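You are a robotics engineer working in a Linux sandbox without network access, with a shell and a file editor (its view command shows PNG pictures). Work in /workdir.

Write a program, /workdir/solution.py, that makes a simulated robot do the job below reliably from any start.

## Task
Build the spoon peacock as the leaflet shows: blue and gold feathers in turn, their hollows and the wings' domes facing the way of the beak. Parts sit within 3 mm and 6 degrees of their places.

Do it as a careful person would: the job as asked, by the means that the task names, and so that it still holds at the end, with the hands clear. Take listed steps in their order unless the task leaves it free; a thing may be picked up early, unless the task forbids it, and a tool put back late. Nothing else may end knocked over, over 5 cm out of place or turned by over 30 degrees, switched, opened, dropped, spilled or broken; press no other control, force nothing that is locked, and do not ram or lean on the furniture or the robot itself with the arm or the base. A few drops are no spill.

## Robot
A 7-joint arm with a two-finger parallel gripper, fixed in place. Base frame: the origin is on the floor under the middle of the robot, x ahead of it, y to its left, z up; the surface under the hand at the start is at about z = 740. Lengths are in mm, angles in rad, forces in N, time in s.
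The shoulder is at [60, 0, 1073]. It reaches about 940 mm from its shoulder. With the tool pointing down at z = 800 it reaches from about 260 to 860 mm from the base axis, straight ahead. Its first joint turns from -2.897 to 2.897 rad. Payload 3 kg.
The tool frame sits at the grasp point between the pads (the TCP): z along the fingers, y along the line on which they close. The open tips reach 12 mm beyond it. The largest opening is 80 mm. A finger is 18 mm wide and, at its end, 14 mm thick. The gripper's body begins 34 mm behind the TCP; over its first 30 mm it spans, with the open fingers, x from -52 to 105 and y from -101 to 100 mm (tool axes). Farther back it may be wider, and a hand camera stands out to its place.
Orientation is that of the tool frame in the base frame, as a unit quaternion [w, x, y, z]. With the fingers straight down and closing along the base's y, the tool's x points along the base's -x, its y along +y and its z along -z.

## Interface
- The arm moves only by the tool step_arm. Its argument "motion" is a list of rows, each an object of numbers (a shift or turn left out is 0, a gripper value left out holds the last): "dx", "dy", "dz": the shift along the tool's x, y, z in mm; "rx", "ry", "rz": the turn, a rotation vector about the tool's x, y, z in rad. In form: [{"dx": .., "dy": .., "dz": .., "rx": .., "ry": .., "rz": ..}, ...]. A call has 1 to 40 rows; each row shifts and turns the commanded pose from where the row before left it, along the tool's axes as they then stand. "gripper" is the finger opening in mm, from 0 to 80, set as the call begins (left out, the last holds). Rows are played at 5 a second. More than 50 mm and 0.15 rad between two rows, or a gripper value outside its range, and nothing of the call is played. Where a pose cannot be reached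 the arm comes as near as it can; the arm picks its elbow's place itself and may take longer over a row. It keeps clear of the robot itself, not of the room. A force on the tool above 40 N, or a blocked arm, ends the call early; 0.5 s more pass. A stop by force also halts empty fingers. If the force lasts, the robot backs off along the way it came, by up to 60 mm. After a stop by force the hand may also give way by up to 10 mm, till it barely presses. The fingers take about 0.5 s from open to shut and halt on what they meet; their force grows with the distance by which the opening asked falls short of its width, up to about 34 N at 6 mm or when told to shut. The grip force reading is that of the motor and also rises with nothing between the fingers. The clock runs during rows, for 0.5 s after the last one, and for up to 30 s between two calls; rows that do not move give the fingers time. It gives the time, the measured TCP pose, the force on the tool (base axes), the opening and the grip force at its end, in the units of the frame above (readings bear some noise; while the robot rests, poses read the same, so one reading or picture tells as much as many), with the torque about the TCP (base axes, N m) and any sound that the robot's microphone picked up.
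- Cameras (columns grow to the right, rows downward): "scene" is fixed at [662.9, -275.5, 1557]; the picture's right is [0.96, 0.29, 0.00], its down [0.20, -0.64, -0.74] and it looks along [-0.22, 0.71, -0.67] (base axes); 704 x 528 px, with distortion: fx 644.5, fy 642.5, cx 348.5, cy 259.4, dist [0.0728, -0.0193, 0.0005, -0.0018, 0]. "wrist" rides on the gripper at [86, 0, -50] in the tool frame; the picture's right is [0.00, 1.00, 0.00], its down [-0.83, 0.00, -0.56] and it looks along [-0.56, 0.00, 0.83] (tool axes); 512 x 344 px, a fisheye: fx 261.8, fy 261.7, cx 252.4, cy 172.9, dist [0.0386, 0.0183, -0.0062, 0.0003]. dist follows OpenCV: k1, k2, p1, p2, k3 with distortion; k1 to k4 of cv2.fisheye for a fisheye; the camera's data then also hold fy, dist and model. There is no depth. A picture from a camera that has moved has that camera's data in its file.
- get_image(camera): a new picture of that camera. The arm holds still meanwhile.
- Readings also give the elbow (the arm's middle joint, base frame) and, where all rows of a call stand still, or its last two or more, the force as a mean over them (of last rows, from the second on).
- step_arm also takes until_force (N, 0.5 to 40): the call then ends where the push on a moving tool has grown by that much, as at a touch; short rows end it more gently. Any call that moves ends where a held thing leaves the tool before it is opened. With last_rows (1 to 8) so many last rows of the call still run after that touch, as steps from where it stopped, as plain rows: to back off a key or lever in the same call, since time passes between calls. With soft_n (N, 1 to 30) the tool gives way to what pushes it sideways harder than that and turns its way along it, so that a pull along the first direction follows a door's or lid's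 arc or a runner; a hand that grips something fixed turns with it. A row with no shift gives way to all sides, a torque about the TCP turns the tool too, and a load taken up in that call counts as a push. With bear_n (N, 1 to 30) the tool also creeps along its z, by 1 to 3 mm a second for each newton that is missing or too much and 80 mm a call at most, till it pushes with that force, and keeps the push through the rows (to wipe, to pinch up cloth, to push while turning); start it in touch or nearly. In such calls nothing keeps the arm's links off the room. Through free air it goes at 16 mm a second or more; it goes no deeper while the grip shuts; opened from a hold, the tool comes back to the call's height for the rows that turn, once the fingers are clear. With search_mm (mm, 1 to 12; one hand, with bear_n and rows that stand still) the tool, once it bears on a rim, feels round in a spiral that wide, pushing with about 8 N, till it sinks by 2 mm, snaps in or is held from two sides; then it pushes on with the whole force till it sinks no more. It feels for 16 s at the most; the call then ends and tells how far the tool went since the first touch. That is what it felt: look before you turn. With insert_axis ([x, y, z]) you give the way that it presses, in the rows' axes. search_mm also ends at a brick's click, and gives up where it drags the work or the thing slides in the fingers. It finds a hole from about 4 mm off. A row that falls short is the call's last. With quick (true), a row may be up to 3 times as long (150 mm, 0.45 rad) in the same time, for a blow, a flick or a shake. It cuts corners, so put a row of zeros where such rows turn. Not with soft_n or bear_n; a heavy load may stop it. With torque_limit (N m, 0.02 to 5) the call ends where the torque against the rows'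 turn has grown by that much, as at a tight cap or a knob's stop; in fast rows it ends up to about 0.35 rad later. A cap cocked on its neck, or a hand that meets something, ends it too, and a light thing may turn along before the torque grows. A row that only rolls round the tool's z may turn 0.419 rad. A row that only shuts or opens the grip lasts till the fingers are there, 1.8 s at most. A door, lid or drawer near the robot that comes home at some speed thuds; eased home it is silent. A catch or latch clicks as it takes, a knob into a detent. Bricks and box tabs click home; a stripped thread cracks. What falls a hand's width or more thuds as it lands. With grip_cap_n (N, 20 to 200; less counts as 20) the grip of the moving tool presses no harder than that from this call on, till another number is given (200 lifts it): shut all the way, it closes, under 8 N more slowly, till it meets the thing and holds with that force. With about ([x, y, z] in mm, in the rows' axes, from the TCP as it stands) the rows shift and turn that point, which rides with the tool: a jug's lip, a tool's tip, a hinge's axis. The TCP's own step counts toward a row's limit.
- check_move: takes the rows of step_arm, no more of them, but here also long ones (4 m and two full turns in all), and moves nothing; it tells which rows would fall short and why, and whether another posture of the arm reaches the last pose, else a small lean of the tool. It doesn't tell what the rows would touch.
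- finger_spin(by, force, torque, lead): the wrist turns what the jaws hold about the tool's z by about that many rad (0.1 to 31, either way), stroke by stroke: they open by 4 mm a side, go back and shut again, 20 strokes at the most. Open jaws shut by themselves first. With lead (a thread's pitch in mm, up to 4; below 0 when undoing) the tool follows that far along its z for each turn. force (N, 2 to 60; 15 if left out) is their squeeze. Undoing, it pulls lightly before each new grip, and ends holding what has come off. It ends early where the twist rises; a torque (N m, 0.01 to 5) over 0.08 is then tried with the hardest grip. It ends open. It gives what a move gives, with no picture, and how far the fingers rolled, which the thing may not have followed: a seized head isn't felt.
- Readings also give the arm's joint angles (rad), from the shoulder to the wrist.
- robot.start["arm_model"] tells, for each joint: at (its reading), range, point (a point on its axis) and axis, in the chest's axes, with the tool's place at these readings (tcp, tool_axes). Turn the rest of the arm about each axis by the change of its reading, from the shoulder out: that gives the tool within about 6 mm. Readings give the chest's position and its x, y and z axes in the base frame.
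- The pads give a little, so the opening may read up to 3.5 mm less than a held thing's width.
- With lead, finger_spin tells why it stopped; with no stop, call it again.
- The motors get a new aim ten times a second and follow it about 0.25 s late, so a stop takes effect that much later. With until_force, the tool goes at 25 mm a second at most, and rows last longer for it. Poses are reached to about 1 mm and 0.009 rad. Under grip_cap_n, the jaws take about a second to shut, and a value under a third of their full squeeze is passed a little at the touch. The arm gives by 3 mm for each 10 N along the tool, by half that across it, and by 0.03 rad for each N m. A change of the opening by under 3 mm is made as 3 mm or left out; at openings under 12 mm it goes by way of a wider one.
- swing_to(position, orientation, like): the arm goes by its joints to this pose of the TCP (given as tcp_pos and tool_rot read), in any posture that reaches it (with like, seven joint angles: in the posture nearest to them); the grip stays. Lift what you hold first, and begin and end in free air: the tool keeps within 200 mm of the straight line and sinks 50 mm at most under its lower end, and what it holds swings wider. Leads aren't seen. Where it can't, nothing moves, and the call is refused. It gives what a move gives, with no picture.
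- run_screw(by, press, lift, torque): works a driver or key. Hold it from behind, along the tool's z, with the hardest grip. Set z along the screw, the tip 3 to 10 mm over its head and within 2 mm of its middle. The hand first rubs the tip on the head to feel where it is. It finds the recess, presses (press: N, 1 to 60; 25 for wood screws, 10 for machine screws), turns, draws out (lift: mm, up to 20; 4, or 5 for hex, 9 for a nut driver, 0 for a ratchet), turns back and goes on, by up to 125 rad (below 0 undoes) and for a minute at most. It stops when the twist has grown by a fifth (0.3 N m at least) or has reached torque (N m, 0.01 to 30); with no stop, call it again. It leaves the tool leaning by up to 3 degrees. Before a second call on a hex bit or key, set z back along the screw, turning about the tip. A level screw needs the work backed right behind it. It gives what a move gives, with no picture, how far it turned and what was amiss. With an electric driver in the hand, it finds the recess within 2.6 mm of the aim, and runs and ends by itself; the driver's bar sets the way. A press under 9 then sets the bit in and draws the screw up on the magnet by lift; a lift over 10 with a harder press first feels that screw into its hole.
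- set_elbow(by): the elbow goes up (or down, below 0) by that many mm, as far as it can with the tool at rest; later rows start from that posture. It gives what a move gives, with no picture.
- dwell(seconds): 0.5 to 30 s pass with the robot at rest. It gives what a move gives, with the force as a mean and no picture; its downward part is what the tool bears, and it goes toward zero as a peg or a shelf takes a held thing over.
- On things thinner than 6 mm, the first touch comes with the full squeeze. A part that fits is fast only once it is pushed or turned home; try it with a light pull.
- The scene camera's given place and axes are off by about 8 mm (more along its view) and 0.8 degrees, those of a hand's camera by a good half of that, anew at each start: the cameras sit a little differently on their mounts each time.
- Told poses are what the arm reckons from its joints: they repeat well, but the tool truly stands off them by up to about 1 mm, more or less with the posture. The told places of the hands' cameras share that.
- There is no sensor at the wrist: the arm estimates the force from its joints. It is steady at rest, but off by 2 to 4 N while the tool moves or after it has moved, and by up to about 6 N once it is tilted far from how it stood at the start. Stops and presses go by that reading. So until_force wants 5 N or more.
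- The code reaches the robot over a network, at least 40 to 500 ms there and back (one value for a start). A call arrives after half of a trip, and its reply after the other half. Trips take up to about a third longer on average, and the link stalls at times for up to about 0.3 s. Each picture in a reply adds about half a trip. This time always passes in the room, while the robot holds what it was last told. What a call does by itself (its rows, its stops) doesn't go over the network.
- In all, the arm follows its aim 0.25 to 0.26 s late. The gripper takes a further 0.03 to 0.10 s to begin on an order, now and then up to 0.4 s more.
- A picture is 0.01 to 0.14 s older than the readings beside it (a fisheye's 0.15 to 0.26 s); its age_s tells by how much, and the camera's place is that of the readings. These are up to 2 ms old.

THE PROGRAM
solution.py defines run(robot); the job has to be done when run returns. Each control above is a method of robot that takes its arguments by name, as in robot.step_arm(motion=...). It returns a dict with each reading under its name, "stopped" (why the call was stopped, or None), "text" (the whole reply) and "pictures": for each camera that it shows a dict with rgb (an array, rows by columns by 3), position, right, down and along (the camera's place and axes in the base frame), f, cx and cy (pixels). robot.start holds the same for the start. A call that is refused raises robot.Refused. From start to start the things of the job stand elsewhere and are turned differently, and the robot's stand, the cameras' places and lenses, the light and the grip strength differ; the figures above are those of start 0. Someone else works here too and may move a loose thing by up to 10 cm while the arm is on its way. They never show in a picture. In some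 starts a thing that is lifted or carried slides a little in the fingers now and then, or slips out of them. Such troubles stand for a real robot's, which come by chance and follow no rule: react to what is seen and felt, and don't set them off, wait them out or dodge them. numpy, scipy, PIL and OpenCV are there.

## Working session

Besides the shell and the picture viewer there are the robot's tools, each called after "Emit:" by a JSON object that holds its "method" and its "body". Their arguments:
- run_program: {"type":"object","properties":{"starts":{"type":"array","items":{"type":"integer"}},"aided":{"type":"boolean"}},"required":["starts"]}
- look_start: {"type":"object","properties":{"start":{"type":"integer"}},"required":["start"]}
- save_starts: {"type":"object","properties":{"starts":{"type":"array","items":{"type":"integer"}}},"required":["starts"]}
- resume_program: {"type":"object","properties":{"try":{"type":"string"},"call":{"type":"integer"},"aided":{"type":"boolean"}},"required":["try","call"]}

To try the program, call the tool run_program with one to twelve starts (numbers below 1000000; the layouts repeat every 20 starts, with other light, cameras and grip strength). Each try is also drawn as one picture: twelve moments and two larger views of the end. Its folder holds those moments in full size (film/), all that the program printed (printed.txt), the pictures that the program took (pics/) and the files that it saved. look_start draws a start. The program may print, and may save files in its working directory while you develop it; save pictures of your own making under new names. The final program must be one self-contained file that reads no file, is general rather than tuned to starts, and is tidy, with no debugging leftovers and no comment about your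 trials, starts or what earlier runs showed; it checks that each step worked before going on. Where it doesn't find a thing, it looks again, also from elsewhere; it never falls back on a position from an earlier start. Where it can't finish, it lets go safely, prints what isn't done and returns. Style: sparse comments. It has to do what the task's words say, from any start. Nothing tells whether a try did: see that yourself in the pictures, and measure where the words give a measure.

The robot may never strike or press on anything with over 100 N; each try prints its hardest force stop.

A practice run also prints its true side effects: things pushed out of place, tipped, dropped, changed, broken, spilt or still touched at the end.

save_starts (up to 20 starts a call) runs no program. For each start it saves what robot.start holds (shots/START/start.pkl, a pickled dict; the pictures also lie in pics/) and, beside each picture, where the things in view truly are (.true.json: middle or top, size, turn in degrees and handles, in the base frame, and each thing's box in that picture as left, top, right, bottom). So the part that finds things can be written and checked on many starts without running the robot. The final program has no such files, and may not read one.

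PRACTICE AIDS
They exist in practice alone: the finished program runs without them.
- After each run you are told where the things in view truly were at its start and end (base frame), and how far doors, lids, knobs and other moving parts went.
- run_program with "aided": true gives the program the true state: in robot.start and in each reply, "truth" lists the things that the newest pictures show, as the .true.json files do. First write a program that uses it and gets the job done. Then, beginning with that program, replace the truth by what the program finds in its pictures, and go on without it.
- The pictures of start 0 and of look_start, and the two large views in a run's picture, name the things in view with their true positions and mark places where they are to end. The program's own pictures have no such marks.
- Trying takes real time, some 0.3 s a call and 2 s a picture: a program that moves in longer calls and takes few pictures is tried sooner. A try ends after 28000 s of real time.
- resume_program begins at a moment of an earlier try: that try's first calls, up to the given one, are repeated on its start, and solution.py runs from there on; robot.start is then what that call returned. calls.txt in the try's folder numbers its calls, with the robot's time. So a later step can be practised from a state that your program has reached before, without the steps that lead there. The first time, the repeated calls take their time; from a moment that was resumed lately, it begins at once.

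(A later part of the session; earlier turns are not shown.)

Emit:
{"method": "run_program", "body": {"starts": [200,201,202,203,204,205,206,207,208,209,210,211], "aided": false}}

```text
start 200: the program ran to its end; ended at 1002 s after 550 calls; force stops 1, the hardest at 40 N; side effects: none; picture: runs/032_start200/film.png
truly, at the start (base frame, mm): peacock plinth middle [395.0, 388.0, 780.0], turned -53.0 degrees; tail fan middle [695.0, 269.0, 803.0], turned -45.0 degrees; blue feather middle [201.0, 720.0, 812.0], turned -41.0 degrees; gold feather middle [167.0, 643.0, 812.0], turned -41.0 degrees; blue feather middle [239.0, 687.0, 812.0], turned -41.0 degrees; gold feather middle [205.0, 610.0, 812.0], turned -41.0 degrees; blue feather middle [276.0, 654.0, 812.0], turned -41.0 degrees; gold feather middle [243.0, 577.0, 812.0], turned -41.0 degrees; blue feather middle [314.0, 621.0, 812.0], turned -41.0 degrees; leg tube middle [631.0, 242.0, 777.0], turned -45.0 degrees; leg tube middle [666.0, 206.0, 777.0], turned -45.0 degrees; peacock body middle [604.0, 334.0, 795.0], turned -45.0 degrees; wing middle [507.0, 253.0, 785.0], turned -45.0 degrees; wing middle [546.0, 214.0, 785.0], turned -45.0 degrees; peacock neck middle [812.0, 304.0, 747.0], turned 104.0 degrees; crest middle [584.0, 181.0, 769.0], turned -45.0 degrees
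truly, at the end (base frame, mm): peacock plinth middle [374.0, 428.0, 780.0], turned -65.0 degrees; tail fan middle [408.0, 444.0, 821.0], turned -65.0 degrees; blue feather middle [375.0, 522.0, 865.0], turned -65.0 degrees; gold feather middle [385.0, 502.0, 888.0], turned -65.0 degrees; blue feather middle [446.0, 368.0, 865.0], turned -65.0 degrees; gold feather middle [437.0, 388.0, 888.0], turned -65.0 degrees; blue feather middle [396.0, 476.0, 904.0], turned -65.0 degrees; gold feather middle [412.0, 445.0, 910.0], turned -65.0 degrees; blue feather middle [425.0, 413.0, 904.0], turned -65.0 degrees; leg tube middle [364.0, 410.0, 785.0], turned -65.0 degrees; peacock body middle [358.0, 421.0, 837.0], turned -65.0 degrees; wing middle [343.0, 466.0, 880.0], turned -68.0 degrees; wing middle [383.0, 380.0, 880.0], turned -63.0 degrees; peacock neck middle [324.0, 405.0, 904.0], turned -65.0 degrees; crest middle [327.0, 407.0, 969.0], turned -67.0 degrees
The peacock is built.
seated 15 real 1070 pictures 180

start 201: the program ran to its end; ended at 1208 s after 584 calls; force stops 1, the hardest at 40 N; side effects: none; picture: runs/032_start201/film.png
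truly, at the start (base frame, mm): peacock plinth middle [571.0, -95.0, 780.0], turned 28.0 degrees; tail fan middle [598.0, -374.0, 803.0], turned -88.0 degrees; blue feather middle [498.0, 217.0, 812.0], turned -60.0 degrees; gold feather middle [441.0, 155.0, 812.0], turned -60.0 degrees; blue feather middle [523.0, 174.0, 812.0], turned -60.0 degrees; gold feather middle [466.0, 112.0, 812.0], turned -60.0 degrees; blue feather middle [548.0, 131.0, 812.0], turned -60.0 degrees; gold feather middle [492.0, 69.0, 812.0], turned -60.0 degrees; blue feather middle [573.0, 87.0, 812.0], turned -60.0 degrees; leg tube middle [533.0, -351.0, 777.0], turned -88.0 degrees; leg tube middle [534.0, -401.0, 777.0], turned -88.0 degrees; peacock body middle [575.0, -264.0, 795.0], turned -88.0 degrees; wing middle [449.0, -258.0, 785.0], turned -88.0 degrees; wing middle [451.0, -313.0, 785.0], turned -88.0 degrees; peacock neck middle [361.0, -124.0, 747.0], turned 123.0 degrees; crest middle [457.0, -363.0, 769.0], turned -88.0 degrees
truly, at the end (base frame, mm): peacock plinth middle [551.0, -80.0, 780.0], turned -90.0 degrees; tail fan middle [589.0, -80.0, 821.0], turned -91.0 degrees; blue feather middle [594.0, 4.0, 865.0], turned -90.0 degrees; gold feather middle [594.0, -17.0, 888.0], turned -90.0 degrees; blue feather middle [591.0, -165.0, 865.0], turned -91.0 degrees; gold feather middle [592.0, -143.0, 888.0], turned -91.0 degrees; blue feather middle [594.0, -45.0, 904.0], turned -90.0 degrees; gold feather middle [594.0, -80.0, 910.0], turned -91.0 degrees; blue feather middle [593.0, -115.0, 904.0], turned -91.0 degrees; leg tube middle [535.0, -67.0, 785.0], turned -90.0 degrees; peacock body middle [535.0, -80.0, 837.0], turned -91.0 degrees; wing middle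 [542.0, -32.0, 880.0], turned -91.0 degrees; wing middle [541.0, -127.0, 880.0], turned -90.0 degrees; peacock neck middle [632.0, -166.0, 747.0], turned 6.0 degrees; crest middle [457.0, -363.0, 769.0], turned -88.0 degrees; feather block middle [496.0, 129.0, 750.0], turned -60.0 degrees
the plinth is not where it was
the blue feather seems to have slid in the fingers
the neck did not go in
a pose is out of reach
Not in place: neck, crest
seated 13 real 1256 pictures 199

start 202: the program ran to its end; ended at 1037 s after 540 calls; force stops 1, the hardest at 40 N; side effects: none; picture: runs/032_start202/film.png
truly, at the start (base frame, mm): peacock plinth middle [586.0, 64.0, 780.0], turned -98.0 degrees; tail fan middle [568.0, -288.0, 803.0], turned -104.0 degrees; blue feather middle [661.0, 332.0, 812.0], turned -105.0 degrees; gold feather middle [577.0, 328.0, 812.0], turned -105.0 degrees; blue feather middle [648.0, 283.0, 812.0], turned -105.0 degrees; gold feather middle [564.0, 279.0, 812.0], turned -105.0 degrees; blue feather middle [635.0, 235.0, 812.0], turned -105.0 degrees; gold feather middle [552.0, 231.0, 812.0], turned -105.0 degrees; blue feather middle [623.0, 186.0, 812.0], turned -105.0 degrees; leg tube middle [511.0, -248.0, 777.0], turned -104.0 degrees; leg tube middle [499.0, -296.0, 777.0], turned -104.0 degrees; peacock body middle [576.0, -177.0, 795.0], turned -104.0 degrees; wing middle [457.0, -136.0, 785.0], turned -104.0 degrees; wing middle [443.0, -189.0, 785.0], turned -104.0 degrees; peacock neck middle [353.0, 14.0, 747.0], turned -83.0 degrees; crest middle [435.0, -239.0, 769.0], turned -104.0 degrees
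truly, at the end (base frame, mm): peacock plinth middle [587.0, 44.0, 780.0], turned -62.0 degrees; tail fan middle [621.0, 62.0, 821.0], turned -62.0 degrees; blue feather middle [583.0, 138.0, 865.0], turned -63.0 degrees; gold feather middle [594.0, 119.0, 889.0], turned -62.0 degrees; blue feather middle [663.0, -12.0, 865.0], turned -62.0 degrees; gold feather middle [652.0, 7.0, 888.0], turned -62.0 degrees; blue feather middle [607.0, 94.0, 904.0], turned -62.0 degrees; gold feather middle [626.0, 64.0, 910.0], turned -62.0 degrees; blue feather middle [639.0, 32.0, 904.0], turned -62.0 degrees; leg tube middle [568.0, 48.0, 785.0], turned -61.0 degrees; leg tube middle [579.0, 26.0, 785.0], turned -63.0 degrees; peacock body middle [573.0, 37.0, 837.0], turned -62.0 degrees; wing middle [556.0, 82.0, 881.0], turned -64.0 degrees; wing middle [600.0, -3.0, 880.0], turned -60.0 degrees; peacock neck middle [539.0, 19.0, 904.0], turned -62.0 degrees; crest middle [543.0, 20.0, 969.0], turned -62.0 degrees
The peacock is built.
seated 15 real 1094 pictures 176

start 203: the program ran to its end; ended at 1554 s after 849 calls; force stops 0; side effects: none; picture: runs/032_start203/film.png
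truly, at the start (base frame, mm): peacock plinth middle [539.0, 323.0, 780.0], turned 156.0 degrees; tail fan middle [776.0, 90.0, 803.0], turned -48.0 degrees; blue feather middle [416.0, 631.0, 812.0], turned -72.0 degrees; gold feather middle [348.0, 582.0, 812.0], turned -72.0 degrees; blue feather middle [431.0, 583.0, 812.0], turned -72.0 degrees; gold feather middle [363.0, 535.0, 812.0], turned -72.0 degrees; blue feather middle [447.0, 535.0, 812.0], turned -72.0 degrees; gold feather middle [378.0, 487.0, 812.0], turned -72.0 degrees; blue feather middle [462.0, 488.0, 812.0], turned -72.0 degrees; leg tube middle [711.0, 64.0, 777.0], turned -48.0 degrees; leg tube middle [744.0, 27.0, 777.0], turned -48.0 degrees; peacock body middle [687.0, 158.0, 795.0], turned -48.0 degrees; wing middle [587.0, 81.0, 785.0], turned -48.0 degrees; wing middle [624.0, 40.0, 785.0], turned -48.0 degrees; peacock neck middle [699.0, 308.0, 747.0], turned 174.0 degrees; crest middle [662.0, 6.0, 769.0], turned -48.0 degrees
truly, at the end (base frame, mm): peacock plinth middle [540.0, 324.0, 780.0], turned -51.0 degrees; tail fan middle [570.0, 348.0, 821.0], turned -51.0 degrees; blue feather middle [519.0, 415.0, 865.0], turned -51.0 degrees; gold feather middle [533.0, 398.0, 888.0], turned -51.0 degrees; blue feather middle [625.0, 283.0, 865.0], turned -51.0 degrees; gold feather middle [612.0, 300.0, 888.0], turned -51.0 degrees; blue feather middle [550.0, 377.0, 904.0], turned -51.0 degrees; gold feather middle [575.0, 351.0, 910.0], turned -51.0 degrees; blue feather middle [594.0, 322.0, 904.0], turned -51.0 degrees; leg tube middle [535.0, 305.0, 785.0], turned -16.0 degrees; leg tube middle [520.0, 323.0, 785.0], turned -10.0 degrees; peacock body middle [527.0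, 314.0, 837.0], turned -51.0 degrees; wing middle [502.0, 354.0, 880.0], turned -53.0 degrees; wing middle [562.0, 280.0, 880.0], turned -49.0 degrees; peacock neck middle [498.0, 290.0, 904.0], turned -51.0 degrees; crest middle [500.0, 291.0, 969.0], turned -51.0 degrees
the gold feather seems to have slid in the fingers
the gold feather slipped out of the fingers
the tube slipped out of the fingers
the tube did not get between the fingers
the tube is not where it was put
the neck seems to have slid in the fingers
The peacock is built.
seated 15 real 1510 pictures 297

start 204: the program ran to its end; ended at 1048 s after 515 calls; force stops 0; side effects: none; picture: runs/032_start204/film.png
truly, at the start (base frame, mm): peacock plinth middle [421.0, 546.0, 780.0], turned 17.0 degrees; tail fan middle [678.0, 270.0, 803.0], turned -51.0 degrees; blue feather middle [158.0, 559.0, 812.0], turned -32.0 degrees; gold feather middle [137.0, 478.0, 812.0], turned -32.0 degrees; blue feather middle [201.0, 533.0, 812.0], turned -32.0 degrees; gold feather middle [180.0, 452.0, 812.0], turned -32.0 degrees; blue feather middle [243.0, 507.0, 812.0], turned -32.0 degrees; gold feather middle [223.0, 426.0, 812.0], turned -32.0 degrees; blue feather middle [286.0, 481.0, 812.0], turned -32.0 degrees; leg tube middle [612.0, 248.0, 777.0], turned -51.0 degrees; leg tube middle [643.0, 209.0, 777.0], turned -51.0 degrees; peacock body middle [593.0, 342.0, 795.0], turned -51.0 degrees; wing middle [489.0, 271.0, 785.0], turned -51.0 degrees; wing middle [524.0, 228.0, 785.0], turned -51.0 degrees; peacock neck middle [336.0, 366.0, 747.0], turned -173.0 degrees; crest middle [559.0, 193.0, 769.0], turned -51.0 degrees
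truly, at the end (base frame, mm): peacock plinth middle [422.0, 547.0, 780.0], turned -29.0 degrees; tail fan middle [440.0, 580.0, 821.0], turned -30.0 degrees; blue feather middle [368.0, 624.0, 865.0], turned -30.0 degrees; gold feather middle [387.0, 614.0, 888.0], turned -30.0 degrees; blue feather middle [515.0, 540.0, 865.0], turned -30.0 degrees; gold feather middle [497.0, 552.0, 888.0], turned -30.0 degrees; blue feather middle [412.0, 601.0, 904.0], turned -30.0 degrees; gold feather middle [443.0, 585.0, 910.0], turned -30.0 degrees; blue feather middle [472.0, 565.0, 904.0], turned -30.0 degrees; leg tube middle [403.0, 538.0, 785.0], turned -29.0 degrees; leg tube middle [424.0, 527.0, 785.0], turned -29.0 degrees; peacock body middle [413.0, 532.0, 837.0], turned -29.0 degrees; wing middle [374.0, 560.0, 880.0], turned -32.0 degrees; wing middle [457.0, 513.0, 880.0], turned -27.0 degrees; peacock neck middle [394.0, 499.0, 904.0], turned -29.0 degrees; crest middle [397.0, 502.0, 969.0], turned -29.0 degrees
The peacock is built.
seated 15 real 1088 pictures 174

start 205: the program ran to its end; ended at 1261 s after 712 calls; force stops 0; side effects: none; picture: runs/032_start205/film.png
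truly, at the start (base frame, mm): peacock plinth middle [583.0, -132.0, 780.0], turned 140.0 degrees; tail fan middle [587.0, -429.0, 803.0], turned -69.0 degrees; blue feather middle [517.0, 216.0, 812.0], turned -65.0 degrees; gold feather middle [455.0, 160.0, 812.0], turned -65.0 degrees; blue feather middle [538.0, 171.0, 812.0], turned -65.0 degrees; gold feather middle [476.0, 114.0, 812.0], turned -65.0 degrees; blue feather middle [559.0, 125.0, 812.0], turned -65.0 degrees; gold feather middle [497.0, 69.0, 812.0], turned -65.0 degrees; blue feather middle [580.0, 80.0, 812.0], turned -65.0 degrees; leg tube middle [517.0, -429.0, 777.0], turned -69.0 degrees; leg tube middle [535.0, -476.0, 777.0], turned -69.0 degrees; peacock body middle [529.0, -333.0, 795.0], turned -69.0 degrees; wing middle [409.0, -369.0, 785.0], turned -69.0 degrees; wing middle [428.0, -420.0, 785.0], turned -69.0 degrees; peacock neck middle [410.0, -222.0, 747.0], turned -60.0 degrees; crest middle [450.0, -465.0, 769.0], turned -69.0 degrees
truly, at the end (base frame, mm): peacock plinth middle [583.0, -132.0, 780.0], turned -111.0 degrees; tail fan middle [619.0, -146.0, 821.0], turned -111.0 degrees; blue feather middle [651.0, -67.0, 865.0], turned -111.0 degrees; gold feather middle [644.0, -88.0, 888.0], turned -111.0 degrees; blue feather middle [591.0, -226.0, 865.0], turned -111.0 degrees; gold feather middle [599.0, -206.0, 888.0], turned -111.0 degrees; blue feather middle [634.0, -114.0, 904.0], turned -111.0 degrees; gold feather middle [623.0, -147.0, 910.0], turned -111.0 degrees; blue feather middle [609.0, -180.0, 904.0], turned -111.0 degrees; leg tube middle [564.0, -137.0, 785.0], turned -111.0 degrees; peacock body middle [568.0, -126.0, 837.0], turned -111.0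 degrees; wing middle [590.0, -83.0, 880.0], turned -113.0 degrees; wing middle [555.0, -172.0, 880.0], turned -109.0 degrees; peacock neck middle [532.0, -113.0, 904.0], turned -111.0 degrees; crest middle [535.0, -115.0, 969.0], turned -111.0 degrees
the blue feather slipped out of the fingers
the blue feather did not go in
the tube slipped out of the fingers
the neck seems to have slid in the fingers
The peacock is built.
seated 15 real 1263 pictures 234

start 206: the program ran to its end; ended at 1037 s after 636 calls; force stops 0; side effects: none; picture: runs/032_start206/film.png
truly, at the start (base frame, mm): peacock plinth middle [507.0, 480.0, 780.0], turned 86.0 degrees; tail fan middle [728.0, 308.0, 803.0], turned -22.0 degrees; blue feather middle [195.0, 538.0, 812.0], turned -39.0 degrees; gold feather middle [164.0, 460.0, 812.0], turned -39.0 degrees; blue feather middle [234.0, 506.0, 812.0], turned -39.0 degrees; gold feather middle [203.0, 428.0, 812.0], turned -39.0 degrees; blue feather middle [273.0, 475.0, 812.0], turned -39.0 degrees; gold feather middle [242.0, 397.0, 812.0], turned -39.0 degrees; blue feather middle [312.0, 443.0, 812.0], turned -39.0 degrees; leg tube middle [680.0, 257.0, 777.0], turned -22.0 degrees; leg tube middle [727.0, 239.0, 777.0], turned -22.0 degrees; peacock body middle [618.0, 330.0, 795.0], turned -22.0 degrees; wing middle [562.0, 218.0, 785.0], turned -22.0 degrees; wing middle [614.0, 197.0, 785.0], turned -22.0 degrees; peacock neck middle [388.0, 144.0, 747.0], turned 47.0 degrees; crest middle [662.0, 183.0, 769.0], turned -22.0 degrees
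truly, at the end (base frame, mm): peacock plinth middle [465.0, 488.0, 780.0], turned -52.0 degrees; tail fan middle [495.0, 511.0, 821.0], turned -52.0 degrees; blue feather middle [445.0, 579.0, 865.0], turned -52.0 degrees; gold feather middle [459.0, 563.0, 888.0], turned -52.0 degrees; blue feather middle [550.0, 446.0, 865.0], turned -52.0 degrees; gold feather middle [537.0, 464.0, 888.0], turned -52.0 degrees; blue feather middle [475.0, 540.0, 904.0], turned -52.0 degrees; gold feather middle [500.0, 514.0, 910.0], turned -52.0 degrees; blue feather middle [519.0, 485.0, 904.0], turned -52.0 degrees; leg tube middle [445.0, 487.0, 785.0], turned -54.0 degrees; leg tube middle [460.0, 468.0, 785.0], turned -52.0 degrees; peacock body middle [452.0, 477.0, 837.0], turned -52.0 degrees; wing middle [427.0, 518.0, 880.0], turned -54.0 degrees; wing middle [486.0, 443.0, 880.0], turned -50.0 degrees; peacock neck middle [422.0, 454.0, 904.0], turned -52.0 degrees; crest middle [426.0, 456.0, 969.0], turned -48.0 degrees
the plinth is not where it was
the neck slipped out of the fingers
the crest seems to have slid in the fingers
The peacock is built.
seated 15 real 1105 pictures 208

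start 207: the program ran to its end; ended at 1278 s after 702 calls; force stops 0; side effects: none; picture: runs/032_start207/film.png
truly, at the start (base frame, mm): peacock plinth middle [604.0, 356.0, 780.0], turned -69.0 degrees; tail fan middle [885.0, 270.0, 803.0], turned -28.0 degrees; blue feather middle [380.0, 667.0, 812.0], turned -36.0 degrees; gold feather middle [353.0, 588.0, 812.0], turned -36.0 degrees; blue feather middle [420.0, 638.0, 812.0], turned -36.0 degrees; gold feather middle [394.0, 559.0, 812.0], turned -36.0 degrees; blue feather middle [461.0, 609.0, 812.0], turned -36.0 degrees; gold feather middle [434.0, 529.0, 812.0], turned -36.0 degrees; blue feather middle [501.0, 580.0, 812.0], turned -36.0 degrees; leg tube middle [833.0, 225.0, 777.0], turned -28.0 degrees; leg tube middle [877.0, 201.0, 777.0], turned -28.0 degrees; peacock body middle [779.0, 304.0, 795.0], turned -28.0 degrees; wing middle [711.0, 198.0, 785.0], turned -28.0 degrees; wing middle [760.0, 172.0, 785.0], turned -28.0 degrees; peacock neck middle [594.0, 186.0, 747.0], turned -129.0 degrees; crest middle [806.0, 153.0, 769.0], turned -28.0 degrees
truly, at the end (base frame, mm): peacock plinth middle [575.0, 295.0, 780.0], turned -23.0 degrees; tail fan middle [590.0, 330.0, 821.0], turned -21.0 degrees; blue feather middle [511.0, 363.0, 864.0], turned -22.0 degrees; gold feather middle [530.0, 352.0, 888.0], turned -22.0 degrees; blue feather middle [668.0, 300.0, 866.0], turned -20.0 degrees; gold feather middle [648.0, 307.0, 889.0], turned -21.0 degrees; blue feather middle [556.0, 342.0, 904.0], turned -22.0 degrees; gold feather middle [591.0, 334.0, 910.0], turned -21.0 degrees; blue feather middle [621.0, 317.0, 904.0], turned -21.0 degrees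; leg tube middle [557.0, 285.0, 785.0], turned -23.0 degrees; leg tube middle [579.0, 276.0, 785.0], turned -22.0 degrees; peacock body middle [568.0, 280.0, 837.0], turned -23.0 degrees; wing middle [527.0, 305.0, 880.0], turned -24.0 degrees; wing middle [615.0, 267.0, 880.0], turned -22.0 degrees; peacock neck middle [554.0, 246.0, 904.0], turned -23.0 degrees; crest middle [556.0, 249.0, 969.0], turned -23.0 degrees
the neck slipped out of the fingers
the neck did not get between the fingers
the plinth is not where it was
there is no room for the peacock
The peacock is built.
seated 15 real 1402 pictures 235

start 208: the program ran to its end; ended at 1199 s after 631 calls; force stops 0; side effects: none; picture: runs/032_start208/film.png
truly, at the start (base frame, mm): peacock plinth middle [598.0, 406.0, 780.0], turned -108.0 degrees; tail fan middle [810.0, 235.0, 803.0], turned -53.0 degrees; blue feather middle [397.0, 607.0, 812.0], turned -73.0 degrees; gold feather middle [327.0, 560.0, 812.0], turned -73.0 degrees; blue feather middle [411.0, 559.0, 812.0], turned -73.0 degrees; gold feather middle [342.0, 512.0, 812.0], turned -73.0 degrees; blue feather middle [426.0, 512.0, 812.0], turned -73.0 degrees; gold feather middle [357.0, 464.0, 812.0], turned -73.0 degrees; blue feather middle [440.0, 464.0, 812.0], turned -73.0 degrees; leg tube middle [743.0, 215.0, 777.0], turned -53.0 degrees; leg tube middle [773.0, 176.0, 777.0], turned -53.0 degrees; peacock body middle [728.0, 310.0, 795.0], turned -53.0 degrees; wing middle [622.0, 243.0, 785.0], turned -53.0 degrees; wing middle [655.0, 199.0, 785.0], turned -53.0 degrees; peacock neck middle [533.0, 100.0, 747.0], turned -72.0 degrees; crest middle [689.0, 162.0, 769.0], turned -53.0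 degrees
truly, at the end (base frame, mm): peacock plinth middle [598.0, 423.0, 780.0], turned -48.0 degrees; tail fan middle [626.0, 449.0, 821.0], turned -48.0 degrees; blue feather middle [571.0, 513.0, 865.0], turned -48.0 degrees; gold feather middle [587.0, 498.0, 889.0], turned -48.0 degrees; blue feather middle [685.0, 387.0, 865.0], turned -48.0 degrees; gold feather middle [670.0, 403.0, 888.0], turned -48.0 degrees; blue feather middle [605.0, 477.0, 904.0], turned -48.0 degrees; gold feather middle [631.0, 452.0, 910.0], turned -48.0 degrees; blue feather middle [651.0, 424.0, 904.0], turned -48.0 degrees; leg tube middle [578.0, 421.0, 785.0], turned -47.0 degrees; leg tube middle [594.0, 404.0, 785.0], turned -46.0 degrees; peacock body middle [586.0, 412.0, 837.0], turned -48.0 degrees; wing middle [558.0, 451.0, 880.0], turned -50.0 degrees; wing middle [622.0, 380.0, 880.0], turned -45.0 degrees; peacock neck middle [558.0, 386.0, 904.0], turned -48.0 degrees; crest middle [561.0, 389.0, 969.0], turned -47.0 degrees
the gold feather seems to have slid in the fingers
the gold feather slipped out of the fingers
The peacock is built.
seated 15 real 1255 pictures 202

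start 209: the program ran to its end; ended at 935 s after 548 calls; force stops 0; side effects: none; picture: runs/032_start209/film.png
truly, at the start (base frame, mm): peacock plinth middle [625.0, 107.0, 780.0], turned -109.0 degrees; tail fan middle [562.0, -430.0, 803.0], turned -98.0 degrees; blue feather middle [402.0, 163.0, 812.0], turned -53.0 degrees; gold feather middle [353.0, 95.0, 812.0], turned -53.0 degrees; blue feather middle [432.0, 123.0, 812.0], turned -53.0 degrees; gold feather middle [383.0, 55.0, 812.0], turned -53.0 degrees; blue feather middle [462.0, 83.0, 812.0], turned -53.0 degrees; gold feather middle [413.0, 15.0, 812.0], turned -53.0 degrees; blue feather middle [492.0, 43.0, 812.0], turned -53.0 degrees; leg tube middle [501.0, -396.0, 777.0], turned -98.0 degrees; leg tube middle [494.0, -446.0, 777.0], turned -98.0 degrees; peacock body middle [557.0, -318.0, 795.0], turned -98.0 degrees; wing middle [434.0, -291.0, 785.0], turned -98.0 degrees; wing middle [426.0, -346.0, 785.0], turned -98.0 degrees; peacock neck middle [339.0, -436.0, 747.0], turned -145.0 degrees; crest middle [424.0, -396.0, 769.0], turned -98.0 degrees
truly, at the end (base frame, mm): peacock plinth middle [625.0, 106.0, 780.0], turned -109.0 degrees; tail fan middle [662.0, 94.0, 821.0], turned -110.0 degrees; blue feather middle [636.0, 14.0, 866.0], turned -110.0 degrees; gold feather middle [643.0, 35.0, 889.0], turned -110.0 degrees; blue feather middle [693.0, 174.0, 864.0], turned -110.0 degrees; gold feather middle [686.0, 153.0, 888.0], turned -110.0 degrees; blue feather middle [653.0, 61.0, 904.0], turned -110.0 degrees; gold feather middle [667.0, 94.0, 910.0], turned -110.0 degrees; blue feather middle [677.0, 127.0, 903.0], turned -110.0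 degrees; leg tube middle [614.0, 123.0, 785.0], turned -109.0 degrees; leg tube middle [607.0, 100.0, 785.0], turned -113.0 degrees; peacock body middle [610.0, 112.0, 837.0], turned -109.0 degrees; wing middle [631.0, 155.0, 881.0], turned -112.0 degrees; wing middle [599.0, 65.0, 880.0], turned -107.0 degrees; peacock neck middle [574.0, 124.0, 904.0], turned -109.0 degrees; crest middle [577.0, 123.0, 969.0], turned -109.0 degrees
The peacock is built.
seated 15 real 1096 pictures 179

start 210: the program ran to its end; ended at 953 s after 563 calls; force stops 0; side effects: none; picture: runs/032_start210/film.png
truly, at the start (base frame, mm): peacock plinth middle [307.0, 387.0, 780.0], turned -109.0 degrees; tail fan middle [538.0, 209.0, 803.0], turned -46.0 degrees; blue feather middle [217.0, 711.0, 812.0], turned -52.0 degrees; gold feather middle [170.0, 642.0, 812.0], turned -52.0 degrees; blue feather middle [248.0, 672.0, 812.0], turned -52.0 degrees; gold feather middle [201.0, 603.0, 812.0], turned -52.0 degrees; blue feather middle [279.0, 633.0, 812.0], turned -52.0 degrees; gold feather middle [232.0, 563.0, 812.0], turned -52.0 degrees; blue feather middle [310.0, 593.0, 812.0], turned -52.0 degrees; leg tube middle [474.0, 181.0, 777.0], turned -46.0 degrees; leg tube middle [509.0, 145.0, 777.0], turned -46.0 degrees; peacock body middle [447.0, 273.0, 795.0], turned -46.0 degrees; wing middle [350.0, 193.0, 785.0], turned -46.0 degrees; wing middle [389.0, 153.0, 785.0], turned -46.0 degrees; peacock neck middle [716.0, 202.0, 747.0], turned 154.0 degrees; crest middle [427.0, 121.0, 769.0], turned -46.0 degrees
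truly, at the end (base frame, mm): peacock plinth middle [348.0, 427.0, 780.0], turned -48.0 degrees; tail fan middle [376.0, 453.0, 821.0], turned -48.0 degrees; blue feather middle [322.0, 518.0, 865.0], turned -48.0 degrees; gold feather middle [336.0, 501.0, 889.0], turned -48.0 degrees; blue feather middle [434.0, 391.0, 865.0], turned -48.0 degrees; gold feather middle [420.0, 407.0, 888.0], turned -48.0 degrees; blue feather middle [354.0, 480.0, 904.0], turned -48.0 degrees; gold feather middle [380.0, 456.0, 910.0], turned -48.0 degrees; blue feather middle [401.0, 428.0, 904.0], turned -48.0 degrees; leg tube middle [344.0, 407.0, 785.0], turned -48.0 degrees; peacock body middle [335.0, 416.0, 837.0], turned -48.0 degrees; wing middle [307.0, 455.0, 880.0], turned -50.0 degrees; wing middle [372.0, 384.0, 880.0], turned -46.0 degrees; peacock neck middle [308.0, 390.0, 904.0], turned -48.0 degrees; crest middle [313.0, 393.0, 969.0], turned -47.0 degrees; parts block middle [457.0, 192.0, 765.0], turned -46.0 degrees
the wing did not go in
The peacock is built.
seated 15 real 1093 pictures 189

start 211: the program ran to its end; ended at 895 s after 562 calls; force stops 0; side effects: none; picture: runs/032_start211/film.png
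truly, at the start (base frame, mm): peacock plinth middle [484.0, 347.0, 780.0], turned -139.0 degrees; tail fan middle [635.0, 140.0, 803.0], turned -45.0 degrees; blue feather middle [337.0, 624.0, 812.0], turned -67.0 degrees; gold feather middle [273.0, 570.0, 812.0], turned -67.0 degrees; blue feather middle [356.0, 578.0, 812.0], turned -67.0 degrees; gold feather middle [293.0, 524.0, 812.0], turned -67.0 degrees; blue feather middle [376.0, 532.0, 812.0], turned -67.0 degrees; gold feather middle [312.0, 478.0, 812.0], turned -67.0 degrees; blue feather middle [396.0, 486.0, 812.0], turned -67.0 degrees; leg tube middle [571.0, 112.0, 777.0], turned -45.0 degrees; leg tube middle [606.0, 76.0, 777.0], turned -45.0 degrees; peacock body middle [543.0, 204.0, 795.0], turned -45.0 degrees; wing middle [447.0, 123.0, 785.0], turned -45.0 degrees; wing middle [486.0, 84.0, 785.0], turned -45.0 degrees; peacock neck middle [682.0, 23.0, 747.0], turned 177.0 degrees; crest middle [524.0, 51.0, 769.0], turned -45.0 degrees
truly, at the end (base frame, mm): peacock plinth middle [487.0, 367.0, 780.0], turned -62.0 degrees; tail fan middle [521.0, 385.0, 821.0], turned -62.0 degrees; blue feather middle [483.0, 460.0, 865.0], turned -62.0 degrees; gold feather middle [493.0, 441.0, 888.0], turned -62.0 degrees; blue feather middle [562.0, 311.0, 865.0], turned -61.0 degrees; gold feather middle [553.0, 330.0, 888.0], turned -62.0 degrees; blue feather middle [506.0, 416.0, 904.0], turned -62.0 degrees; gold feather middle [526.0, 387.0, 910.0], turned -62.0 degrees; blue feather middle [539.0, 355.0, 904.0], turned -62.0 degrees; leg tube middle [467.0, 370.0, 785.0], turned -62.0 degrees; leg tube middle [479.0, 349.0, 785.0], turned -66.0 degrees; peacock body middle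 [473.0, 359.0, 837.0], turned -62.0 degrees; wing middle [456.0, 404.0, 881.0], turned -64.0 degrees; wing middle [501.0, 320.0, 880.0], turned -60.0 degrees; peacock neck middle [439.0, 341.0, 904.0], turned -62.0 degrees; crest middle [442.0, 343.0, 969.0], turned -62.0 degrees
the wing slipped out of the fingers
The peacock is built.
seated 15 real 967 pictures 191
```

```bash
cd /workdir
cp -r src src_032; ls runs/032_start201; grep -n "TROUBLE\|plan neck\|grip \|park\|lay \|set_plinth" runs/032_start201/log.txt | cut -c1-200 | sed -n 1,70p
```

```text
calls.txt
film
film.png
log.txt
pics
printed.txt
route578.pkl
shots.pkl
solution.py
6:  76.2 c37 set_plinth
13: 125.0 c55 TROUBLE Moved the plinth is not where it was ['set_plinth', 'move_plinth', 'study', 'refit'] [ 535.9 -114.3  876.8]
15: 154.2 c70 set_plinth
18: 169.7 c72 TROUBLE Moved the plinth is not where it was ['set_plinth', 'move_plinth', 'take2', 'take', 'refit'] [ 565.3 -107.4  861.7]
20: 199.7 c87 set_plinth
31: 244.0 c107    grip 0 to plinth [ 0. 38. 68.  0.  0.  0.]
53: 296.9 c134    grip 4 to fan [ 0.  0. 34.  0.  0.  0.]
74: 341.7 c160    grip 4 to fan [20.   0.  27.5  0.  36.   0. ]
95: 391.1 c186    grip 0 to fan [-20.    0.   27.5   0.  -36.    0. ]
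116: 441.1 c212    grip 4 to fan [10.5  0.  32.3  0.  18.   0. ]
137: 487.8 c238    grip 1 to fan [-10.5   0.   32.3   0.  -18.    0. ]
158: 540.5 c265    grip 0 to fan [27.5  0.  20.   0.  54.   0. ]
168: 568.4 c277 TROUBLE Trouble the blue feather seems to have slid in the fingers ['advance', 'insert'] [ 590.9 -242.1  924.4]
172: 584.5 c284     open 6.2 vs grip [-1.1  0.2  0.9  0.2 -0.3 -0.6]
174: 584.5 c284    grip 8 to block [ 80. -70.   4.   0.   0.   0.]
188: 621.3 c301    grip 0 to fan [27.5  0.  20.   0.  54.   0. ]
209: 673.1 c327    grip 0 to fan [-27.5   0.   20.    0.  -54.    0. ]
230: 724.6 c354    grip 4 to plinth [-12. -16.  28.   0.   0.   0.]
251: 771.3 c380    grip 4 to plinth [ 12. -16.  28.   0.   0.   0.]
272: 818.9 c406    grip 2 to plinth [  0. -16.  62.   0.   0.   0.]
293: 865.2 c432    grip 0 to body [16.3 12.1 50.5  0.  45.   0. ]
314: 912.1 c459    grip 0 to body [-16.3  12.1  50.5   0.  -45.    0. ]
334: 960.1 c485 plan neck 
335: 960.1 c485    grip 10 to None [485.2  78.1 767.  -70.5  63.4  68.1]
341: 978.3 c494 lay neck 
346:1012.8 c506 plan neck 
347:1012.8 c506    grip 6 to block [ 80. -70.   4.   0.   0. 180.]
356:1051.9 c521     open 5.8 vs grip [ 0.1  0.6 -0.2 -0.3 -0.4 -0.4]
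357:1051.9 c521 plan neck 
358:1051.9 c521    grip 25 to block [ 80. -70.   4.   0.   0. 180.]
368:1074.9 c534 TROUBLE Trouble the neck did not go in ['advance', 'insert'] [ 463.8 -422.8  889. ]
372:1084.4 c540     open 5.8 vs grip [-0.6  0.5  0.8 -0.8 -1.8 -0.4]
373:1084.4 c540 plan neck 
374:1084.4 c540    grip 25 to block [ 80. -70.   4.   0.   0. 180.]
383:1107.6 c553 TROUBLE Trouble the neck did not go in ['advance', 'insert'] [ 464.7 -427.1  891.4]
387:1117.0 c559     open 5.5 vs grip [-1.5  0.6  5.5 -0.7 -4.4 -0.7]
388:1117.0 c559 plan neck 
389:1117.0 c559    grip 25 to block [-20. -70.   4.   0.   0. 180.]
398:1141.2 c572 TROUBLE Trouble the neck did not go in ['advance', 'insert'] [ 461.5 -329.7  890.8]
403:1151.3 c578     open 5.5 vs grip [368.9  33.1 498.2   0.1  -8.1  -0.7]
404:1151.3 c578 plan neck 
405:1151.3 c578    grip none
407:1151.3 c578 TROUBLE NoWay a pose is out of reach ['advance', 'insert', 'travel2', 'travel', '__init__'] [ 726.4  -67.4 1056. ]
408:1151.3 c578 plan neck 
409:1151.3 c578    grip none
411:1151.3 c578 TROUBLE NoWay a pose is out of reach ['advance', 'insert', 'travel2', 'travel', '__init__'] [ 726.4  -67.4 1056. ]
412:1151.3 c578 plan neck 
413:1151.3 c578    grip none
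415:1151.3 c578 TROUBLE NoWay a pose is out of reach ['advance', 'insert', 'travel2', 'travel', '__init__'] [ 726.4  -67.4 1056. ]
416:1151.3 c578 plan neck 
417:1151.3 c578    grip none
419:1151.3 c578 TROUBLE NoWay a pose is out of reach ['advance', 'insert', 'travel2', 'travel', '__init__'] [ 726.4  -67.4 1056. ]
420:1151.3 c578 plan neck 
421:1151.3 c578    grip none
423:1151.3 c578 TROUBLE NoWay a pose is out of reach ['advance', 'insert', 'travel2', 'travel', '__init__'] [ 726.4  -67.4 1056. ]
424:1151.3 c578 plan neck 
425:1151.3 c578    grip none
427:1151.3 c578 TROUBLE NoWay a pose is out of reach ['advance', 'insert', 'travel2', 'travel', '__init__'] [ 726.4  -67.4 1056. ]
428:1151.3 c578 plan neck 
429:1151.3 c578    grip none
431:1151.3 c578 TROUBLE NoWay a pose is out of reach ['advance', 'insert', 'travel2', 'travel', '__init__'] [ 726.4  -67.4 1056. ]
432:1151.3 c578 plan neck 
433:1151.3 c578    grip none
435:1151.3 c578 TROUBLE NoWay a pose is out of reach ['advance', 'insert', 'travel2', 'travel', '__init__'] [ 726.4  -67.4 1056. ]
436:1151.3 c578 plan neck 
437:1151.3 c578    grip none
439:1151.3 c578 TROUBLE NoWay a pose is out of reach ['advance', 'insert', 'travel2', 'travel', '__init__'] [ 726.4  -67.4 1056. ]
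440:1151.3 c578 plan neck 
441:1151.3 c578    grip none
443:1151.3 c578 TROUBLE NoWay a pose is out of reach ['advance', 'insert', 'travel2', 'travel', '__init__'] [ 726.4  -67.4 1056. ]
```

```bash
cd /workdir && grep -n "TROUBLE\|set_plinth\|survey\|rake\|take plinth\|!" runs/032_start207/log.txt | grep -v "as much as" | cut -c1-220
```

```text
1:   0.0 c0 survey
6:  62.9 c37 set_plinth
7:  62.9 c37 take plinth 
23: 146.0 c67    ! stopped in row 12: the held thing left the tool; the commanded pose is now the measured one ['heard: thud'] F [0.9, -0.2, 0.1] open 0.0
24: 148.9 c67 TROUBLE Slipped the neck slipped out of the fingers ['park', 'lay', 'reach', 'travel2', 'travel', 'play'] [519.9 257.2 819.4]
327: 836.7 c495    ! stopped in row 12: the held thing left the tool; the commanded pose is now the measured one ['heard: thud'] F [3.3, -0.5, 2.5] open 0.0
328: 840.5 c495 TROUBLE Slipped the neck slipped out of the fingers ['advance', 'insert', 'travel2', 'travel', 'play'] [ 664.9  421.7 1053.3]
335: 885.0 c513 take plinth 
348: 937.4 c539 rake neck
350: 969.4 c546    raked to [541.1 473.9 744.1]
362:1064.2 c584    ! None ['out of reach, approached as far as the arm can: row 4 (row 4: the arm is stretched; short by 4.0 mm and 0.0 rad)'] F [1.5, -0.9, 1.9] open 17.0
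364:1066.9 c585 TROUBLE Trouble the neck did not get between the fingers ['advance', 'pick', 'take2', 'take'] [698.2 484.3 801.7]
370:1075.5 c591 take plinth 
372:1092.2 c594 TROUBLE Moved the plinth is not where it was ['advance', 'make_room', 'move_plinth', 'take2', 'take', 'refit'] [ 562.3  259.1 1013.4]
373:1092.2 c594 survey
412:1223.9 c668 set_plinth
413:1223.9 c668 TROUBLE Trouble there is no room for the peacock ['set_plinth', 'plinth_plan'] [ 537.7  211.4 1003.6]
```

```bash
cd /workdir && sed -n 334,404p runs/032_start201/log.txt | cut -c1-220; tail -12 runs/032_start201/log.txt | cut -c1-200; cat dev/t70.py
```

```text
 960.1 c485 plan neck 
 960.1 c485    grip 10 to None [485.2  78.1 767.  -70.5  63.4  68.1]
 960.1 c485 take neck 
 967.6 c488    fit [171] neck 0.58 [ 0.  -0.2 -0.7  0.1  0.  -1.5]
 969.8 c490    fit [171, 172] neck 0.58 [ 0.1  0.   0.3  0.1  0.  -1.4]
 974.9 c492    creep [-0.1 -0.2 -0.4] [ 0.1  0.2 -0.2]
 976.6 c493    open 6.0 err [-0.   0.  -0.  -0.  -0.1  0. ] q [-0.3  0.4 -0.   2.5 -0.4  1.  -0.2] F [-0.1  1.  -2.6]
 978.3 c494 lay neck 
 991.6 c497    ! stopped in row 7: the force on the tool changed by as much as was asked; the commanded pose now lies on the row's line, as far along as the tool got [] F [-0.7, -2.3, 3.7] open 6.0
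 998.7 c500 find neck 
1012.8 c506    lying 173 [487.2 148.1 767.5] 0.9 [-1.  -0.2  0. ] 
1012.8 c506    [484.   79.5 764.  -71.6  60.7  64. ] 
1012.8 c506 plan neck 
1012.8 c506    grip 6 to block [ 80. -70.   4.   0.   0. 180.]
1012.8 c506 take neck 
1025.4 c508    fit [176] neck 0.56 [-0.  -0.3 -0.4 -0.3 -0.  -0.4]
1027.8 c510    fit [176, 177] neck 0.56 [-0.3 -0.2 -0.1 -0.   0.   2.2]
1032.9 c512    creep [-0.1 -0.4 -0.4] [ 0.2 -0.1  0.2]
1034.9 c513    open 5.8 err [ 0.2  0.   0.3  0.  -0.2 -0. ] q [ 0.3  0.6  0.3  2.2 -1.   1.2 -0.2] F [ 1.3  1.  -3. ]
1036.5 c514 inspect neck
1051.9 c521     fit_held 0.84
1051.9 c521    fit ['c'] neck 0.70 [ 0.1  0.   0.   0.  -0.1  0. ]
1051.9 c521     open 5.8 vs grip [ 0.1  0.6 -0.2 -0.3 -0.4 -0.4]
1051.9 c521 plan neck 
1051.9 c521    grip 25 to block [ 80. -70.   4.   0.   0. 180.]
1051.9 c521 insert neck  
1058.4 c523    fit [181] block 0.78 [ 0.7 -0.4  0.1 -0.   0.1  0.2]
1058.4 c523     fit_held 2.25
1061.2 c525    fit [181, 182] block 0.79 [ 0.   0.2  0.   0.   0.  -0. ]
1070.2 c531    creep [-0.8  0.7 -0.3] [-0.3  0.6 -0.1] [-0.6 -0.4  0.3] [ 0.3  0.7 -0.7] [ 0.  -0.4  0.9] [ 0.   0.6 -0.1]
1070.2 c532    ! stopped in row 6: the force on the tool changed by as much as was asked; the commanded pose now lies on the row's line, as far along as the tool got [] F [-1.1, -1.9, 1.8] open 5.8
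1072.1 c533    fit [183] block 0.80 [ 0.   0.6  0.   0.   0.  -0. ]
1072.1 c533      at [-0.3 -0.2 17.  -0.1  0.1  0. ] F [-1.9  1.2  1.8]
1072.1 c533 withdraw neck 
1074.9 c534 TROUBLE Trouble the neck did not go in ['advance', 'insert'] [ 463.8 -422.8  889. ]
1074.9 c534 inspect neck
1084.4 c540     fit_held 0.99
1084.4 c540    fit ['c'] neck 0.71 [ 1.7  0.1  0.2  0.  -1.   0.1]
1084.4 c540     open 5.8 vs grip [-0.6  0.5  0.8 -0.8 -1.8 -0.4]
1084.4 c540 plan neck 
1084.4 c540    grip 25 to block [ 80. -70.   4.   0.   0. 180.]
1084.4 c540 insert neck  
1091.2 c542    fit [187] block 0.81 [-0.  -0.4  0.1  0.   0.   0. ]
1093.7 c544    fit [187, 188] block 0.81 [ 0.1  0.1 -0.  -0.  -0.  -0.1]
1102.4 c550    creep [-0.3  0.1  0.1] [1.3 1.3 3.8] [1.  0.4 3.6] [1.1 0.5 2.2] [1.2 0.2 2.1] [1.2 0.2 2.1]
1102.4 c551    ! stopped in row 8: the force on the tool changed by as much as was asked; the commanded pose now lies on the row's line, as far along as the tool got [] F [-1.3, -1.2, 2.2] open 5.5
1105.0 c552    fit [189] block 0.79 [-0.2 -0.1  0.1 -0.  -0.   0. ]
1105.0 c552      at [-2.2 -0.8 19.  -0.2  0.2  0.2] F [-1.2  1.3  2.2]
1105.0 c552 withdraw neck 
1107.6 c553 TROUBLE Trouble the neck did not go in ['advance', 'insert'] [ 464.7 -427.1  891.4]
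1107.6 c553 inspect neck
1117.0 c559     fit_held 0.85
1117.0 c559    fit ['c'] neck 0.74 [ 5.   0.1  0.7  0.  -2.7  0.1]
1117.0 c559     open 5.5 vs grip [-1.5  0.6  5.5 -0.7 -4.4 -0.7]
1117.0 c559 plan neck 
1117.0 c559    grip 25 to block [-20. -70.   4.   0.   0. 180.]
1117.0 c559 insert neck  
1124.5 c561    fit [193] block 0.80 [ 0.1 -0.1 -0.2 -0.   0.  -0. ]
1127.0 c563    fit [193, 194] block 0.83 [-0.1  0.  -0.1 -0.   0.  -0. ]
1135.9 c569    creep [ 0.6  0.1 -0.2] [0.8 0.7 1.8] [0.6 0.7 2. ] [0.4 0.4 2. ] [0.5 0.4 1.9] [0.5 0.5 1.9]
1135.9 c570    ! stopped in row 9: the force on the tool changed by as much as was asked; the commanded pose now lies on the row's line, as far along as the tool got [] F [-1.3, -2.4, 2.7] open 5.5
1138.5 c571    fit [195] block 0.83 [-0.1 -0.   0.  -0.   0.  -0.1]
1138.5 c571      at [-1.3 -0.7 15.  -0.4 -0.2 -0.1] F [-2.4  1.4  2.7]
1138.5 c571 withdraw neck 
1141.2 c572 TROUBLE Trouble the neck did not go in ['advance', 'insert'] [ 461.5 -329.7  890.8]
1141.2 c572 inspect neck
1151.3 c578     fit_held 4.94
1151.3 c578    fit ['c'] neck 0.22 [ -0.5   0.1 -25.   -0.4  -0.4  -0.4]
1151.3 c578    fit ['c'] neck 0.00 [ -108.4   104.2 -2038.8     0.     -0.4    -0. ]
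1151.3 c578     open 5.5 vs grip [368.9  33.1 498.2   0.1  -8.1  -0.7]
1151.3 c578 plan neck 
1151.3 c578    grip none
1151.3 c578 insert neck  
1151.3 c578 TROUBLE NoWay a pose is out of reach ['advance', 'insert', 'travel2', 'travel', '__init__'] [ 726.4  -67.4 1056. ]
1151.3 c578 plan neck 
1151.3 c578    grip none
1151.3 c578 insert neck  
1151.3 c578 TROUBLE NoWay a pose is out of reach ['advance', 'insert', 'travel2', 'travel', '__init__'] [ 726.4  -67.4 1056. ]
1151.3 c578 unload
1151.3 c578 lay neck 
1199.8 c581    ! None ['out of reach, approached as far as the arm can: row 4 (row 4: the arm is stretched; short by 6.0 mm and 0.0 rad)'] F [1.3, -1.1, 1.0] open 5.5
1201.5 c582    ! None ['heard: thud, thud, thud'] F [1.3, -1.1, 1.3] open 19.5
1203.2 c583    ! None ['out of reach, approached as far as the arm can: row 1 (row 1: the arm is stretched; short by 10.0 mm and 0.0 rad)'] F [-0.1, -0.9, 0.4] open 19.5
from shots import *
import sys,os; TIP=os.environ.get("TIP")
# t70.py RUN name half k1 k2 ...: crops round the named thing with the believed outline (as believed at the NEXT picture if k has '+')
r=Run(sys.argv[1]); name=sys.argv[2]; half=int(sys.argv[3]); ims=[]
for a in sys.argv[4:]:
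    k=int(a.rstrip('+')); r.scene(k+a.endswith('+')); r.arm.reading=r.shots[k+a.endswith('+')]['read']; t=r.get(name); p=r.pic(k)
    c=apply(r.eye.seen_pose(p,t),(0,0,8) if len(name)>4 and name[-1]=="." or TIP else t.shape.corners.mean(0)); c=apply(p.tool@r.eye.mount,c)
    ims.append(label(crop(r.eye,p,r.room.things,c,half,int(200/half),1.3),a))
sheet(ims,4,'../v/a.png')
```

```bash
cd /workdir && sed -n 6,28p runs/032_start201/log.txt | cut -c1-200; echo; sed -n 328,378p runs/032_start207/log.txt | cut -c1-200
```

```text
  76.2 c37 set_plinth
  76.2 c37 take plinth 
  96.7 c40    fit [18] plinth 0.71 [ 0.2  0.2  0.2 -0.   0.   0.2]
  99.0 c42    fit [18, 19] plinth 0.69 [-0.  -0.2  0.1 -0.   0.1 -0. ]
 104.2 c44    creep [0.  0.1 0.1] [0.3 0.3 0.1]
 105.8 c45    open 29.8 err [ 0.2  0.   0.1 -0.   0.2  0. ] q [-0.7  0.5  0.5  2.3 -0.4  0.5 -2. ] F [-0.7 -0.1  0.4]
 116.8 c51 study plinth
 125.0 c55 TROUBLE Moved the plinth is not where it was ['set_plinth', 'move_plinth', 'study', 'refit'] [ 535.9 -114.3  876.8]
 125.0 c55 survey
 154.2 c70 set_plinth
 154.2 c70 take plinth 
 169.7 c72    fit [29] plinth 0.10 [ 1.3  1.7  0.  -0.   0.   0.1]
 169.7 c72 TROUBLE Moved the plinth is not where it was ['set_plinth', 'move_plinth', 'take2', 'take', 'refit'] [ 565.3 -107.4  861.7]
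 169.7 c72 survey
 199.7 c87 set_plinth
 199.7 c87 take plinth 
 212.5 c89    fit [37] plinth 0.69 [ 0.5 -0.1  0.1  0.   0.   0. ]
 214.9 c91    fit [37, 38] plinth 0.69 [-0.1  0.1  0.2 -0.  -0.   0. ]
 220.0 c93    creep [-0.3 -0.3  0.1] [ 0.   0.2 -0.3]
 221.8 c94    open 30.0 err [ 0.   0.  -0.3 -0.  -0.   0. ] q [-1.   0.4  0.6  2.5 -0.6  0.4 -1.8] F [-0.9 -1.3  0.8]
 237.5 c103 study plinth
 244.0 c107     study 0.62
 244.0 c107     

 840.5 c495 TROUBLE Slipped the neck slipped out of the fingers ['advance', 'insert', 'travel2', 'travel', 'play'] [ 664.9  421.7 1053.3]
 840.5 c495 find neck 
 865.4 c507    lying 166 [894.1 135.1 767.6] 0.39 [-1.  -0.1  0. ] 
 885.0 c513    lying 169 [719.5 498.  747.6] 0.73 [ 1.  -0.1  0. ] 
 885.0 c513    [ 659.3  462.2  744.1 -107.7  -20.1 -108.6] 
 885.0 c513 plan neck 
 885.0 c513    grip none
 885.0 c513 take plinth 
 897.1 c516    fit [172] plinth 0.64 [-0.1 -0.2 -0.1 -0.  -0.   0. ]
 902.8 c518    fit [172, 173] plinth 0.66 [ 0.6  0.  -0.1 -0.  -0.   0.1]
 906.7 c520    creep [ 0.1 -0.  -0. ] [-0.1  0.1 -0.2]
 908.0 c521    open 12.2 err [-0.1  0.  -0.1  0.   0.  -0. ] q [ 0.3  0.4  0.3  2.3 -0.5  0.3  0.6] F [ 1.7 -0.3  0.5]
 917.1 c528 study plinth
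 923.5 c532     study 0.72
 923.5 c532     
 923.5 c532 find neck 
 937.4 c539    lying 176 [718.6 498.5 747.5] 0.72 [ 1.  -0.1  0. ] 
 937.4 c539    [ 659.8  459.6  744.1 -107.5  -20.1 -108.7] 
 937.4 c539 plan neck 
 937.4 c539    grip none
 937.4 c539 rake neck
 957.6 c543    ! stopped in row 11: the force on the tool changed by as much as was asked; the commanded pose now lies on the row's line, as far along as the tool got [] F [1.5, -1.5, 1.5] open 0.0
 969.4 c546    raked to [541.1 473.9 744.1]
 969.4 c546 find neck 
 980.4 c552    lying 179 [600.4 510.1 747.6] 0.37 [-1.   0.   0.1] 
1011.4 c564    lying 185 [582.5 320.8 775.2] 0.58 [ 1.  -0.2  0. ] 
1029.9 c570    lying 188 [640.9 293.3 775.1] 0.6 [ 1.  -0.3  0. ] 
1048.7 c577    lying 191 [706.  502.4 747.6] 0.73 [ 1.  -0.1  0. ] 
1048.7 c577    [ 644.   469.7  744.2 -110.2  -14.8 -111.8] 
1048.7 c577 plan neck 
1048.7 c577    grip 21 to None [464.1 574.6 766.8 -24.2 -84.6 -18.2]
1048.7 c577 take neck 
1060.4 c580    fit [194] neck 0.52 [ 0.1 -0.3  0.2 -0.9  0.1 -2.3]
1061.9 c582    fit [194, 195] neck 0.49 [ 0.3  0.1  0.6  0.4 -0.2 -1.9]
1064.2 c584    ! None ['out of reach, approached as far as the arm can: row 4 (row 4: the arm is stretched; short by 4.0 mm and 0.0 rad)'] F [1.5, -0.9, 1.9] open 17.0
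1065.6 c584    creep [-0.5 -0.3  0.3] [-1.9  0.7  3.4]
1066.9 c585 TROUBLE Trouble the neck did not get between the fingers ['advance', 'pick', 'take2', 'take'] [698.2 484.3 801.7]
1066.9 c585 find neck 
1075.5 c591    lying 196 [707.4 500.1 747.6] 0.72 [ 1.  -0.1  0. ] 
1075.5 c591    [ 644.2  470.1  744.2 -111.2  -15.  -113.5] 
1075.5 c591 plan neck 
1075.5 c591    grip none
1075.5 c591 take plinth 
1092.2 c594    fit [199] plinth 0.28 [-2.9 -0.4 -0.   0.  -0.  -0.2]
1092.2 c594 TROUBLE Moved the plinth is not where it was ['advance', 'make_room', 'move_plinth', 'take2', 'take', 'refit'] [ 562.3  259.1 1013.4]
1092.2 c594 survey
1114.5 c609 plan neck 
1114.5 c609    grip 15 to None [362.2 599.6 766.8 109.9 -31.4 117.1]
1114.5 c609 take neck 
1130.1 c612    fit [207] neck 0.43 [ 0.1  0.5 -0.5  0.3 -0.1  1.6]
1131.6 c614    fit [207, 208] neck 0.39 [ 0.1 -0.4  0.2  0.3 -0.  -0.5]
```

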